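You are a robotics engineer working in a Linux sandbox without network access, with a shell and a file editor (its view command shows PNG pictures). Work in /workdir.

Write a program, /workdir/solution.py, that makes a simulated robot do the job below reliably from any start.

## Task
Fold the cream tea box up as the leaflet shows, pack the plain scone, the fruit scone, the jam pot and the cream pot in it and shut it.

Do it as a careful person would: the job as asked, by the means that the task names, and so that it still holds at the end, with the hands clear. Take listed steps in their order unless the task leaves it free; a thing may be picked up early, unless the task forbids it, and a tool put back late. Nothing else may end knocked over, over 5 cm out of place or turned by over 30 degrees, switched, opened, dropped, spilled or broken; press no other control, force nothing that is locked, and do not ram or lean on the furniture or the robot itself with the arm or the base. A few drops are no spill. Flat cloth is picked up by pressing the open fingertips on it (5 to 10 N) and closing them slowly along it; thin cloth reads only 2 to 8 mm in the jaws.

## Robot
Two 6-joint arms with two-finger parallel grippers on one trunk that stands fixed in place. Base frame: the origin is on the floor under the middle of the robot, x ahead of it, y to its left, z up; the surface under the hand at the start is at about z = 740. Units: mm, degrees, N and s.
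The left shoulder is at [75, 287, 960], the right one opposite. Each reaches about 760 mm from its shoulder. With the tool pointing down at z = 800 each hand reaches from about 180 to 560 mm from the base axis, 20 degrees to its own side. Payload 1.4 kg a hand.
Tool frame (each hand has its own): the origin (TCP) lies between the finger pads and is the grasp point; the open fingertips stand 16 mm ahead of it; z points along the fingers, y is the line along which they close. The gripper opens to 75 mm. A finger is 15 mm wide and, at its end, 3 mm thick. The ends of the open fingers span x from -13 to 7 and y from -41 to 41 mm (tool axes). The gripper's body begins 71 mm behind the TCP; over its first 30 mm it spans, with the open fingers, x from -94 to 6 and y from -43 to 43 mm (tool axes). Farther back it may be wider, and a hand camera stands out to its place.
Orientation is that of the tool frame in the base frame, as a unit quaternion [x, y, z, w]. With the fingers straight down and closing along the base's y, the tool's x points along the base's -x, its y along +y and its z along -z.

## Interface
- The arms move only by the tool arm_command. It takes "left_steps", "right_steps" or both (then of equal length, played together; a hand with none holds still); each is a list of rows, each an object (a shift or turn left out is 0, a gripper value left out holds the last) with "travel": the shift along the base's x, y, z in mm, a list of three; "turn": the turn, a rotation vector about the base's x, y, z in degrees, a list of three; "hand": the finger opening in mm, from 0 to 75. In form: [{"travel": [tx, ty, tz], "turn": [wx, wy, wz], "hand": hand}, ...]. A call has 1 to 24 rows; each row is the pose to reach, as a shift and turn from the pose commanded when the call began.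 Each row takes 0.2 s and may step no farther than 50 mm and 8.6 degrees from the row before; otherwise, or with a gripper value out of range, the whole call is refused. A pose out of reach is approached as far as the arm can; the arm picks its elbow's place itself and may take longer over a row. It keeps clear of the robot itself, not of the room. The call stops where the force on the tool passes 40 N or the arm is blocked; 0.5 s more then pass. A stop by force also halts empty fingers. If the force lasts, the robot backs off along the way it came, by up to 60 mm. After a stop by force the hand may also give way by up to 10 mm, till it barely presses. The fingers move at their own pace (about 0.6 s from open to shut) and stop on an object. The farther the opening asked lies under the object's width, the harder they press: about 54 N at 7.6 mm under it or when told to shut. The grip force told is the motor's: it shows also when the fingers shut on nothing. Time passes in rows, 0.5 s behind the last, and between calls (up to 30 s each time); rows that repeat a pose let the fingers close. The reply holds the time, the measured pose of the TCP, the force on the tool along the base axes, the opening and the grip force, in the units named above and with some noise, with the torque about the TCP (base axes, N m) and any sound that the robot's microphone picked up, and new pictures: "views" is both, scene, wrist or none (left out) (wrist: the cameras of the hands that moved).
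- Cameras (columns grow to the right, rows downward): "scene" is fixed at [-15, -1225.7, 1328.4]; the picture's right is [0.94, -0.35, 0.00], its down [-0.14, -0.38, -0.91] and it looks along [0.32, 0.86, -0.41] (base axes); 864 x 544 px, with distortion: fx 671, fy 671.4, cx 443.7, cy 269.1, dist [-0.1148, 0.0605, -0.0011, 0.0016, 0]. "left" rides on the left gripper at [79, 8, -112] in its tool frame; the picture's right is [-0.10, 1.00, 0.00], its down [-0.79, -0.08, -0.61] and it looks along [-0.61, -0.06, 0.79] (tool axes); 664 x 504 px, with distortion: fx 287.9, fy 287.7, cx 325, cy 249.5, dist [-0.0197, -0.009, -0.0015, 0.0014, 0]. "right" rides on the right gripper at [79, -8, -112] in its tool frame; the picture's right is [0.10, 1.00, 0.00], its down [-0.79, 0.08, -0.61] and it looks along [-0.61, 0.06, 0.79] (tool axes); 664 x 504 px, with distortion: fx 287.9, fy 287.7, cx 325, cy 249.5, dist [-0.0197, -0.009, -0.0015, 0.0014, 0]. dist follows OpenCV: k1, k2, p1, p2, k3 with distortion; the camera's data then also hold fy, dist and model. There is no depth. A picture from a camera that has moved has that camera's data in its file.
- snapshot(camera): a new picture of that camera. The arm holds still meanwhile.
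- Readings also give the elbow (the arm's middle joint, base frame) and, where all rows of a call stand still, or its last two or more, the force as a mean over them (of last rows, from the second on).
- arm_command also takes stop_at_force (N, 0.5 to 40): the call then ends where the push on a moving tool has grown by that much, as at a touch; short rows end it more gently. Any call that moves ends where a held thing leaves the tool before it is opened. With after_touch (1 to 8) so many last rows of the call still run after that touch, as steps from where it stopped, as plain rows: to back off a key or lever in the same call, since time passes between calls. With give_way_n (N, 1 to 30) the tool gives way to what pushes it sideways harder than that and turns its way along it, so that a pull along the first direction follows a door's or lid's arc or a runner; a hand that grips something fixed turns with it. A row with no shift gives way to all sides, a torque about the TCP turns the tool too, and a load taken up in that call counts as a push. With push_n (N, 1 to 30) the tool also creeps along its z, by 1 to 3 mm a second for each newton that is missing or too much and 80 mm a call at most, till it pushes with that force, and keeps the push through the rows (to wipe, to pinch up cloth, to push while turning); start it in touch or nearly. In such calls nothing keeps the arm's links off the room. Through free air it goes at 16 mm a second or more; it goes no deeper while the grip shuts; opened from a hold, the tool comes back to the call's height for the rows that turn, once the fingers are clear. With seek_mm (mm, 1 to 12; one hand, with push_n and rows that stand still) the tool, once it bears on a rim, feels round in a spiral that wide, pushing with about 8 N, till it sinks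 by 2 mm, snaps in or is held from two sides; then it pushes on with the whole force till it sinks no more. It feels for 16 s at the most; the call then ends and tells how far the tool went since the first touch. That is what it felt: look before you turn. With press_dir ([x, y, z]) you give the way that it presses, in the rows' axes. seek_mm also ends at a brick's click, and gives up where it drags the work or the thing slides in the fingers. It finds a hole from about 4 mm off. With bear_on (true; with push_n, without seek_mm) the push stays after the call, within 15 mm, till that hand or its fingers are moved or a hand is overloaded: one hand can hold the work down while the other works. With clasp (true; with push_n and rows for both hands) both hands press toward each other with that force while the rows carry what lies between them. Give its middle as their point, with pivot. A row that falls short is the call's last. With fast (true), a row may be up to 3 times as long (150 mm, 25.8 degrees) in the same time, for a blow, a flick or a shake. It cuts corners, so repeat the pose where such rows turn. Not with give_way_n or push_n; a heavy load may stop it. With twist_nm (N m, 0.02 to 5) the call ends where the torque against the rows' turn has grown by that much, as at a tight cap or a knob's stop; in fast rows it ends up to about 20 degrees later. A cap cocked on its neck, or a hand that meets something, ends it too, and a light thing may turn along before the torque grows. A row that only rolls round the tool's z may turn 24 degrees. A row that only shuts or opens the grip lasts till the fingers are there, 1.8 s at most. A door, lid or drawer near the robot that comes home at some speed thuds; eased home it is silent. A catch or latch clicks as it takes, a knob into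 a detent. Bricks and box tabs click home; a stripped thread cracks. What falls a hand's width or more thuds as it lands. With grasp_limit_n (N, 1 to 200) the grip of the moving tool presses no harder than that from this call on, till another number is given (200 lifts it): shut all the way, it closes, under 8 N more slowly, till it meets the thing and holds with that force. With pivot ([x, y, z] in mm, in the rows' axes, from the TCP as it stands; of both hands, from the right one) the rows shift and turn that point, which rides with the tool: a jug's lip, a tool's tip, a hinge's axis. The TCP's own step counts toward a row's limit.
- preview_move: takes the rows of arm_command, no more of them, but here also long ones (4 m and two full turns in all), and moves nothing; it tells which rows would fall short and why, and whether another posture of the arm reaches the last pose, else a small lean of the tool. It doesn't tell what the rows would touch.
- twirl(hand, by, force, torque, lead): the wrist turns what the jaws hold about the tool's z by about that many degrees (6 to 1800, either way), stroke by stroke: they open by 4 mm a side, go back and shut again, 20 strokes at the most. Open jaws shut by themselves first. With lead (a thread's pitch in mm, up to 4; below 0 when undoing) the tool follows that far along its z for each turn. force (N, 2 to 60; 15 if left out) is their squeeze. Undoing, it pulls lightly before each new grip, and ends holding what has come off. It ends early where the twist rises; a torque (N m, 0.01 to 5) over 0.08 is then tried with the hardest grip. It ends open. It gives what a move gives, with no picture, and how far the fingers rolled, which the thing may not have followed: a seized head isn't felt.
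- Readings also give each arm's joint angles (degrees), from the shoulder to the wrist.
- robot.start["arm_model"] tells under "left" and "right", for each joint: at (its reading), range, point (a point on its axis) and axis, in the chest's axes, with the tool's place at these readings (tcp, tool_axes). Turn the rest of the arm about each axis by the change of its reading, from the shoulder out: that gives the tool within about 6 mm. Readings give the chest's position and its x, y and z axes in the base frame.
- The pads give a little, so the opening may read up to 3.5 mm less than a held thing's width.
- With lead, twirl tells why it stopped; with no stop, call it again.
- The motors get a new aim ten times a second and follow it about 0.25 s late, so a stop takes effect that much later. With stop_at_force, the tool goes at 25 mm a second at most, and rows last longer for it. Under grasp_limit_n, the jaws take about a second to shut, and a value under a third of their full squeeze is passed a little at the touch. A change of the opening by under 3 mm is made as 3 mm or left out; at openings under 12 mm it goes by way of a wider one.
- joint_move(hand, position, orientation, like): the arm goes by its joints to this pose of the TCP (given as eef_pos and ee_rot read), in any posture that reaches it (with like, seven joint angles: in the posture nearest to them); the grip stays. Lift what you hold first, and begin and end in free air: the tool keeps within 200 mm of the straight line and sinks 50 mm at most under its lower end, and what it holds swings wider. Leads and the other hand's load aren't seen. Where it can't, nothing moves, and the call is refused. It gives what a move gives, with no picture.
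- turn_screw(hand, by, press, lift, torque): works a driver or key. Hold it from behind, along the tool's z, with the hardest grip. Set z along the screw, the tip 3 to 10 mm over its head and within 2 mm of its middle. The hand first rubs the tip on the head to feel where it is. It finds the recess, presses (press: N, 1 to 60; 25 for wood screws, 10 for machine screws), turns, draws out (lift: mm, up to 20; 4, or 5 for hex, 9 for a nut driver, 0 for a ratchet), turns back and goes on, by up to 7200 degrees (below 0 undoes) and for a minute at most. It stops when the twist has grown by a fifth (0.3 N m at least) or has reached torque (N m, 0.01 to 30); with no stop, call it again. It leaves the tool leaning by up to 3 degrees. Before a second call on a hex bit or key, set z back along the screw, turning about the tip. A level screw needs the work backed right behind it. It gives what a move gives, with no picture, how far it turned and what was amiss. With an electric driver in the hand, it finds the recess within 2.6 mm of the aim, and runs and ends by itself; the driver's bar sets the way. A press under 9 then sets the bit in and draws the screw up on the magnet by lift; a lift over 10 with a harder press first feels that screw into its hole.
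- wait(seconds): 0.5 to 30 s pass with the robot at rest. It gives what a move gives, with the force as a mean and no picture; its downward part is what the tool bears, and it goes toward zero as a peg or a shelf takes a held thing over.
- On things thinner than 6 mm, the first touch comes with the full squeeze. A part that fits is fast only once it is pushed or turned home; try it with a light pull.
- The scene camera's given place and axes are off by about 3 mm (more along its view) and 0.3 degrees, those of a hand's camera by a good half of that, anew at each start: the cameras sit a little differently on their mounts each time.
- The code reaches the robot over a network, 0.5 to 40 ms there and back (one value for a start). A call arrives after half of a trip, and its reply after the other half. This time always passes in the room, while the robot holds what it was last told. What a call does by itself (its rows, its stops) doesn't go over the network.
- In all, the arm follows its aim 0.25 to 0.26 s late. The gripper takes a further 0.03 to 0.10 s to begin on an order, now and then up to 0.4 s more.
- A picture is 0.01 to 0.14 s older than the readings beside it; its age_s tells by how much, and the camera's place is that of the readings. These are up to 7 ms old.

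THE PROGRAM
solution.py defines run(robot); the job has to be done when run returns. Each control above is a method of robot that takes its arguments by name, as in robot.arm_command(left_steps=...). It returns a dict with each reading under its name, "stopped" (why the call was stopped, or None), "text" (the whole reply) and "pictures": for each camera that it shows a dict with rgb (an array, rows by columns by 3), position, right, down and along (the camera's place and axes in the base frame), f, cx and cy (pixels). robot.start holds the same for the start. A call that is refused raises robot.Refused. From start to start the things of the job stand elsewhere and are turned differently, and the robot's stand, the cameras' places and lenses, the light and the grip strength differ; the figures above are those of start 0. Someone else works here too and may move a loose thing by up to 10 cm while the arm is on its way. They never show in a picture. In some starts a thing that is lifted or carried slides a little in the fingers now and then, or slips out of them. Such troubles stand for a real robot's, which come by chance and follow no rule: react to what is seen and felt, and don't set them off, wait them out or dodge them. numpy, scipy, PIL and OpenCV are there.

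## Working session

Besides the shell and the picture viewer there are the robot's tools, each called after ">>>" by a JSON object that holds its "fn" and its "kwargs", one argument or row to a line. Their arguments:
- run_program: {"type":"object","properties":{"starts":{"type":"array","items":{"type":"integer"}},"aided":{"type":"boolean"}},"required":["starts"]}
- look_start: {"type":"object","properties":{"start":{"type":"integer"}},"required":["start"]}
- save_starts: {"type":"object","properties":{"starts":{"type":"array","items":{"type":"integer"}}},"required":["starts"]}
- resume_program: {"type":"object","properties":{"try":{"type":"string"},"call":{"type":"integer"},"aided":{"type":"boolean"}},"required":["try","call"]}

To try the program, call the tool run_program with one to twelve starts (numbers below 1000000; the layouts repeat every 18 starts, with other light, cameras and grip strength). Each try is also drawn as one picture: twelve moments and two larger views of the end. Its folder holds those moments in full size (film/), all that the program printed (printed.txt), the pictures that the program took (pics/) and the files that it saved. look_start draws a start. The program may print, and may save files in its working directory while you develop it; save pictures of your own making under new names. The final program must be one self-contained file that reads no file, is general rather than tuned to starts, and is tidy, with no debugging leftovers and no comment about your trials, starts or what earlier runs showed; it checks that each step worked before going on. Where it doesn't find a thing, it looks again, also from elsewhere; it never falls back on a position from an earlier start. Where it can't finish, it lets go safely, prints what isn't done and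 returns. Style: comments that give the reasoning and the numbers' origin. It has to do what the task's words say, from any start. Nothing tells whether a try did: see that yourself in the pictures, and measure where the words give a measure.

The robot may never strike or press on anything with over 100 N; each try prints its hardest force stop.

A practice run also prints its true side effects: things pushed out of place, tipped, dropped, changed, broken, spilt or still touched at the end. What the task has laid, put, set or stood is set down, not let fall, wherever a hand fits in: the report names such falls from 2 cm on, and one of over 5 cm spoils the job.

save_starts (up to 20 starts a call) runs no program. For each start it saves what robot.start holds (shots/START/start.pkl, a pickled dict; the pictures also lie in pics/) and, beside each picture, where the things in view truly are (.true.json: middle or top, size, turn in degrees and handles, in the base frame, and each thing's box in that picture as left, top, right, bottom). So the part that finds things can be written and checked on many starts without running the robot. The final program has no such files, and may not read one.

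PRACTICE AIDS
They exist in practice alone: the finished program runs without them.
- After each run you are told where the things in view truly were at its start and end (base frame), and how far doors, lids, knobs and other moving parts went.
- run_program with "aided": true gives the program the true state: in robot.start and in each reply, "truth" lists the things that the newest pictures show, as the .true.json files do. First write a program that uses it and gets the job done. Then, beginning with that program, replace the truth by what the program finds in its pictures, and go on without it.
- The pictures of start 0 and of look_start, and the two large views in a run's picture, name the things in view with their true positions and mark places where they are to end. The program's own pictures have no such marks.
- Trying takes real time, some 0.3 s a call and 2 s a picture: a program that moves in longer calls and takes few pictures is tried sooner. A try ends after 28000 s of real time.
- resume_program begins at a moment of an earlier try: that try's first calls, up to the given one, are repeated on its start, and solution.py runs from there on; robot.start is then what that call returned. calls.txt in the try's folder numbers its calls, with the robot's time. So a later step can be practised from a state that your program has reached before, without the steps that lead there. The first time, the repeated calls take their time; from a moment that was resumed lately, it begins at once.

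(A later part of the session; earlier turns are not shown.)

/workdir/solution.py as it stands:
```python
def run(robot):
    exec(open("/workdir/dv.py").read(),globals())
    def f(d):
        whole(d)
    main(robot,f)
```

```bash
cd /workdir && wc -l src/*.py && cat stub.sh && cat ed.py
```

```text
  314 src/a_core.py
  454 src/b_sight.py
  514 src/c_fold.py
  151 src/d_pack.py
  162 src/e_job.py
 1595 total
#!/bin/bash
# ./stub.sh "body of f(d)" [state]
printf 'def run(robot):\n    exec(open("/workdir/dv.py").read(),globals())\n    def f(d):\n        %s\n    main(robot,f%s)\n' "$1" "${2:+,'$2'}" > /workdir/solution.py
def sub(f,a,b):
    f={'a':'src/a_core.py','b':'src/b_sight.py','c':'src/c_fold.py','d':'src/d_pack.py','e':'src/e_job.py'}.get(f,f); f='/workdir/'+f
    s=open(f).read(); assert s.count(a)==1,(f,s.count(a),a); open(f,'w').write(s.replace(a,b))
def cut(f,a,z,b):
    "replace from a up to (not including) z"
    f={'a':'src/a_core.py','b':'src/b_sight.py','c':'src/c_fold.py','d':'src/d_pack.py','e':'src/e_job.py'}.get(f,f); f='/workdir/'+f
    s=open(f).read(); assert s.count(a)==1,(f,s.count(a),a); i=s.index(a); j=s.index(z,i+1) if z else len(s); open(f,'w').write(s[:i]+b+s[j:])
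```

```bash
cd /workdir && cat src/a_core.py
```

```text
import collections
import contextlib
import itertools
import math
import re

import cv2
import numpy as np
from scipy.optimize import least_squares
from scipy.spatial.transform import Rotation

TABLE = 740.0                       # height of the table top
CARD = 2.7                          # thickness of the card
X, Y, Z = np.eye(3)
DOWN = np.diag([-1.0, 1.0, -1.0])   # fingers straight down, closing along y
TIP = np.array([0.0, 0.0, 16.0])    # the fingertips in the tool frame
HANDS = ('left', 'right')
SIGN = {'left': 1, 'right': -1}     # the side of the base's y that a hand lives on
OTHER = {'left': 'right', 'right': 'left'}


class Trouble(Exception):
    """A step did not work."""


def vec(*v):
    return np.array(v, float)


def unit(v):
    return v / np.linalg.norm(v)


def cos_sin(degrees):
    return math.cos(math.radians(degrees)), math.sin(math.radians(degrees))


def turn(axis, degrees):
    """Rotation matrix about a unit axis."""
    (c, s), (x, y, z) = cos_sin(degrees), axis
    k = np.array([[0, -z, y], [z, 0, -x], [-y, x, 0]])
    return np.eye(3) + s * k + (1 - c) * k @ k


def from_rotvec(degrees):
    return Rotation.from_rotvec(degrees, degrees=True).as_matrix()


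def to_rotvec(R):
    return Rotation.from_matrix(R).as_rotvec(degrees=True)


def orthonormal(M):
    u, _, v = np.linalg.svd(M)
    return u @ v


class Pose:
    """Place p and axes R of a tool or a frame; for a tool also the opening w (None: keep it)."""

    def __init__(self, p, R, w=None):
        self.p, self.R, self.w = np.array(p, float), R, w

    def at(self, point):
        return self.p + np.asarray(point, float) @ self.R.T

    def local(self, point):
        return (np.asarray(point, float) - self.p) @ self.R

    def shifted(self, by):
        return Pose(self.p + by, self.R, self.w)

    def opened(self, w):
        return Pose(self.p, self.R, w)

    def tool(self, place, R, point=TIP, w=None):
        """The tool pose that puts a point of the tool at a place; place and R are given in this frame."""
        R = self.R @ R
        return Pose(self.at(place) - R @ point, R, w)

    @property
    def yaw(self):
        return math.degrees(math.atan2(self.R[1, 0], self.R[0, 0]))


# ---------------------------------------------------------------- arms

class Arm:
    """One arm: its chain, its latest readings and how far these lie from the truth."""

    JOINTS = [0, 1, 3, 4, 5, 6]     # the third of the seven readings belongs to no joint
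    # Give of the joints in degrees per N m, from the lag under load: servo plus the flex that no reading shows.
    FLEX = vec(0.05, 0.05, 0.17, 1.1, 0.5, 0.5)
    GIVE = np.degrees(1 / vec(200, 350, 250, 15, 15, 9)) + FLEX
    # The faults that part the readings from the truth: joint offsets (6, degrees), sag under the arm's own weight
    # (4, degrees per N m), shifts of the shoulder and of the tool (3 + 3, mm), and the camera's shift and turn on
    # its mount (3 mm + 3 degrees). Each has a usual value and a spread.
    USUAL = np.r_[np.zeros(6), FLEX[1:5], np.zeros(12)]
    SPREAD = np.r_[1, 1, 1.5, 1.5, 1.5, 4, 0.05, 0.1, 0.4, 0.4, [5] * 3, [1.5] * 3, [2] * 3, [0.2] * 3]

    def __init__(self, start, hand):
        model, chest = start['arm_model'][hand], vec(*start['chest position'])
        self.hand = hand
        self.home = np.array(model['at'], float)[self.JOINTS]
        self.range = np.array(model['range'], float)[self.JOINTS]
        self.points = np.array(model['point'], float)[self.JOINTS] + chest
        self.axes = np.array([unit(a) for a in np.array(model['axis'], float)[self.JOINTS]])
        self.tool = Pose(chest + model['tcp'], orthonormal(np.array(model['tool_axes'], float).T))
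        self.fault = self.USUAL
        self.read(start)
        self.command = self.reading

    def read(self, reply):
        h = self.hand
        self.reading = Pose(reply[h + '_eef_pos'], Rotation.from_quat(reply[h + '_ee_rot']).as_matrix())
        self.q = np.array(reply[h + '_joint angles'], float)[self.JOINTS]
        self.force = np.array(reply[h + '_contact_force'], float)
        self.width, self.squeeze = reply[h + '_width'], reply[h + '_grip_force']

    def chain(self, q):
        """The tool's pose and each joint's point and axis at the joint angles q."""
        R, t, points, axes = np.eye(3), np.zeros(3), [], []
        for point, axis, angle in zip(self.points, self.axes, q - self.home):
            points.append(R @ point + t)
            axes.append(R @ axis)
            r = turn(axis, angle)
            t, R = t + R @ (point - r @ point), R @ r
        return Pose(R @ self.tool.p + t, R @ self.tool.R), np.array(points), np.array(axes)

    def solve(self, pose, q=None):
        """Joint angles for a pose, and the degrees left to the nearest joint end (below 0: out of reach)."""
        q = self.home if q is None else q
        for _ in range(40):
            now, points, axes = self.chain(q)
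            miss = np.r_[pose.p - now.p, 200 * np.radians(to_rotvec(pose.R @ now.R.T))]
            if np.abs(miss).max() < 0.1:
                return q, min((q - self.range[:, 0]).min(), (self.range[:, 1] - q).min())
            J = np.r_[np.cross(axes, now.p - points).T, 200 * axes.T]
            step = np.degrees(np.linalg.solve(J.T @ J + 25 * np.eye(6), J.T @ miss))
            q = q + step * min(1, 20 / np.abs(step).max())
        return q, -np.linalg.norm(miss)

    def effects(self, q):
        """6 x 16 matrix: how the first 16 faults shift (mm) and turn (degrees) the tool at the angles q."""
        pose, points, axes = self.chain(q)
        # Rough masses (kg) and centres of the links give the weight's torque on each joint.
        links = [(1, 1.2, (points[1] + points[2]) / 2), (2, 1.0, (points[2] + points[3]) / 2),
                 (3, 0.4, points[3]), (4, 0.4, points[4]), (5, 0.7, pose.at((-44, 0, -90)))]
        torque = [sum(m * np.cross(c - points[j], -9.81e-3 * Z) @ axes[j] for k, m, c in links if k >= j)
                  for j in range(1, 5)]
        J = np.r_[np.radians(np.cross(axes, pose.p - points)).T, axes.T]
        return np.c_[J, J[:, 1:5] * torque, np.eye(6, 3), np.eye(6, 3) @ pose.R]

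    def camera_effects(self, camera):
        """How all the faults shift and turn the hand's camera, which is now read to be at that place."""
        effects = self.effects(self.q)
        effects[:3] += np.radians(np.cross(effects[3:].T, camera - self.reading.p)).T
        return np.c_[effects, np.kron(np.eye(2), self.reading.R)]

    def corrected(self, pose, q, way=1):
        """The true pose for a read one (way 1), or the reading for a true one (way -1)."""
        e = way * self.effects(q) @ self.fault[:16]
        return Pose(pose.p + e[:3], from_rotvec(e[3:]) @ pose.R, pose.w)

    @property
    def pose(self):
        return self.corrected(self.reading, self.q)

    @property
    def aim(self):
        return self.corrected(self.command, self.q).opened(None)

    def as_read(self, pose):
        q = self.solve(pose, self.q)[0]
        pose = self.corrected(pose, q, -1)
        # The arm is straight at an elbow reading of 14. Should it sag through that, it cannot be led back.
        if self.solve(pose, q)[0][2] < 25:
            raise Trouble(f'the {self.hand} arm does not reach so far')
        return pose

    def pushing(self, pose, force, point=TIP):
        """The pose to command so that the soft arm stands at `pose` while `point` pushes with `force`."""
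        q = self.solve(pose, self.q)[0]
        now, points, axes = self.chain(q)
        bent = self.chain(q + self.GIVE * (np.cross(axes, now.at(point) - points) @ force) / 1000)[0]
        return Pose(pose.p + bent.p - now.p, bent.R @ now.R.T @ pose.R, pose.w)


class Body:
    """Moves both arms through true poses."""

    SAFE = TABLE + 68               # fingertips at this height clear the open tray and all the food

    def __init__(self, robot):
        self.robot = robot
        self.arms = {h: Arm(robot.start, h) for h in HANDS}
        self.clicks = 0

    def note(self, reply):
        for arm in self.arms.values():
            arm.read(reply)
        self.clicks += ' '.join(re.findall(r'heard:.*', reply['text'])).count('click')
        return reply

    def rows(self, hand, poses):
        now = self.arms[hand].command
        return [dict(travel=(p.p - now.p).tolist(), turn=to_rotvec(p.R @ now.R.T).tolist(),
                     **({} if p.w is None else {'hand': float(p.w)})) for p in poses]

    def paths(self, goals):
        """Goals (a pose or a list for each hand) as lists of equal length, in terms of the readings."""
        goals = {h: g if isinstance(g, list) else [g] for h, g in goals.items()}
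        n = max(map(len, goals.values()))
        paths = {h: [self.arms[h].as_read(p) for p in g] for h, g in goals.items()}
        return {h: p + p[-1:] * (n - len(p)) for h, p in paths.items()}

    def move(self, goals, step=12, twist=4, rest=0, carrying=False, **options):
        """Straight lines through the goals at `step` mm and `twist` degrees a row, then `rest` rows still."""
        poses = {h: p + p[-1:] * rest for h, p in self.cut(self.paths(goals), step, twist).items()}
        idle = {h: arm.reading for h, arm in self.arms.items() if h not in goals}
        while any(poses.values()):
            part = {h: p[:24] for h, p in poses.items()}
            reply = self.note(self.robot.arm_command(**{h + '_steps': self.rows(h, p) for h, p in part.items()},
                                                     **options))
            stopped, short = reply['stopped'], [h for h in part if h + ' hand out of reach' in reply['text']]
            aims = {h: part[h][-1] if h in part else arm.command for h, arm in self.arms.items()}
            for h, arm in self.arms.items():
                # A call that was cut short leaves the command where the hand has got to, a stop that of both hands.
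                # An idle hand that was pressing has eased back since, unless it was the cause.
                stood = idle[h] if h in idle and f'({h} hand)' not in (stopped or '') else arm.reading
                arm.command = stood if stopped or h in short else aims[h]
            if stopped and 'left the tool' in stopped and not carrying:
                # Card that touched both fingers for a moment counts as a held thing; the move goes on.
                row = int(re.search(r'stopped in row (\d+)', reply['text']).group(1))
                left = len(next(iter(poses.values()))) - row + 1
                poses = self.cut({h: poses[h][-left:] if h in poses else [aims[h].opened(None)] * left for h in HANDS},
                                 step, twist)
            elif stopped or short:
                raise Trouble(stopped or f'the {short[0]} hand could not get there')
            else:
                poses = {h: p[24:] for h, p in poses.items()}

    def cut(self, paths, step, twist):
        """The paths, from the present commands on, cut into rows."""
        last = {h: self.arms[h].command for h in paths}
        poses = {h: [] for h in paths}
        for goal in (dict(zip(paths, g)) for g in zip(*paths.values())):
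            spin = {h: to_rotvec(goal[h].R @ last[h].R.T) for h in goal}
            n = math.ceil(max(max(np.linalg.norm(goal[h].p - last[h].p) / step, np.linalg.norm(spin[h]) / twist, 0.1)
                              for h in goal) - 1e-6)
            for h in goal:
                poses[h] += [Pose(last[h].p + (goal[h].p - last[h].p) * i / n,
                                  from_rotvec(spin[h] * i / n) @ last[h].R, goal[h].w) for i in range(1, n + 1)]
            last = goal
        return poses

    def possible(self, goals):
        try:
            paths = self.paths(goals)
        except Trouble:
            return False
        reply = self.robot.preview_move(**{h + '_steps': self.rows(h, p) for h, p in paths.items()})
        return 'fall short' not in reply['text']

    def routes(self, goals, heights):
        """Ways from here to the goals: up, across and down; first straight, then with the hands ever more apart."""
        for apart in (None, 0, 60, 130):
            way = {}
            for h, goal in goals.items():
                now, goal = self.arms[h].aim, goal[0] if isinstance(goal, list) else goal
                a, b = (p.shifted(Z * max(0, heights.get(h, self.SAFE) - p.at(TIP)[2])) for p in (now, goal))
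                # The wrist cannot roll through half a turn from DOWN, so a wide roll goes by way of the middle.
                rolls = [Pose(p.p, p.R @ DOWN).yaw for p in (a, b)]
                half = (turn(Z, sum(rolls) / 2) @ DOWN if abs(rolls[0] - rolls[1]) > 100 else
                        from_rotvec(to_rotvec(b.R @ a.R.T) / 2) @ a.R)
                across = [Pose((a.p + b.p) / 2, half, goal.w)]
                if apart is not None:
                    # Between x = 300 and 390 a hand is clear of the trunk and well within reach.
                    across = [p.shifted(vec(np.clip(p.p[0], 300, 390) - p.p[0], SIGN[h] * apart, 0))
                              for p in [a] + across + [b]]
                way[h] = [a] + across + [b, goal]
            yield way

    def route(self, goals, heights):
        """A way that the arms can go, or None. Where a goal is a list, the way to its first pose, if all are in reach."""
        later = {h: g[1:] if isinstance(g, list) else [] for h, g in goals.items()}
        return next((way for way in self.routes(goals, heights) if self.possible({h: way[h] + later[h] for h in way})), None)

    def travel(self, goals, **heights):
        """Go through free air to the goals, with each hand's fingertips at least at its height."""
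        way = self.route(goals, heights)
        if not way:
            raise Trouble('no way for the arms')
        self.move(way, step=45, twist=8.3, rest=1)
        self.settle(goals)

    def settle(self, hands):
        """In free air a hand rests within 4 mm of its command; if not, the command was lost track of."""
        lost = {h: arm.aim for h, arm in self.arms.items()
                if h in hands and np.linalg.norm(arm.command.p - arm.reading.p) > 6}
        if lost:
            self.wait(0.5)
            lost = {h: p for h, p in lost.items() if np.linalg.norm(self.arms[h].pose.p - p.p) > 5}
            for h in lost:
                self.arms[h].command = self.arms[h].reading
            if lost:
                self.move(lost)

    def grip(self, hand, width, limit=200):
        self.note(self.robot.arm_command(**{hand + '_steps': [{'hand': width}] * 2}, grasp_limit_n=limit))
        return self.arms[hand].width

    def wait(self, seconds):
        self.note(self.robot.wait(seconds=seconds))
```

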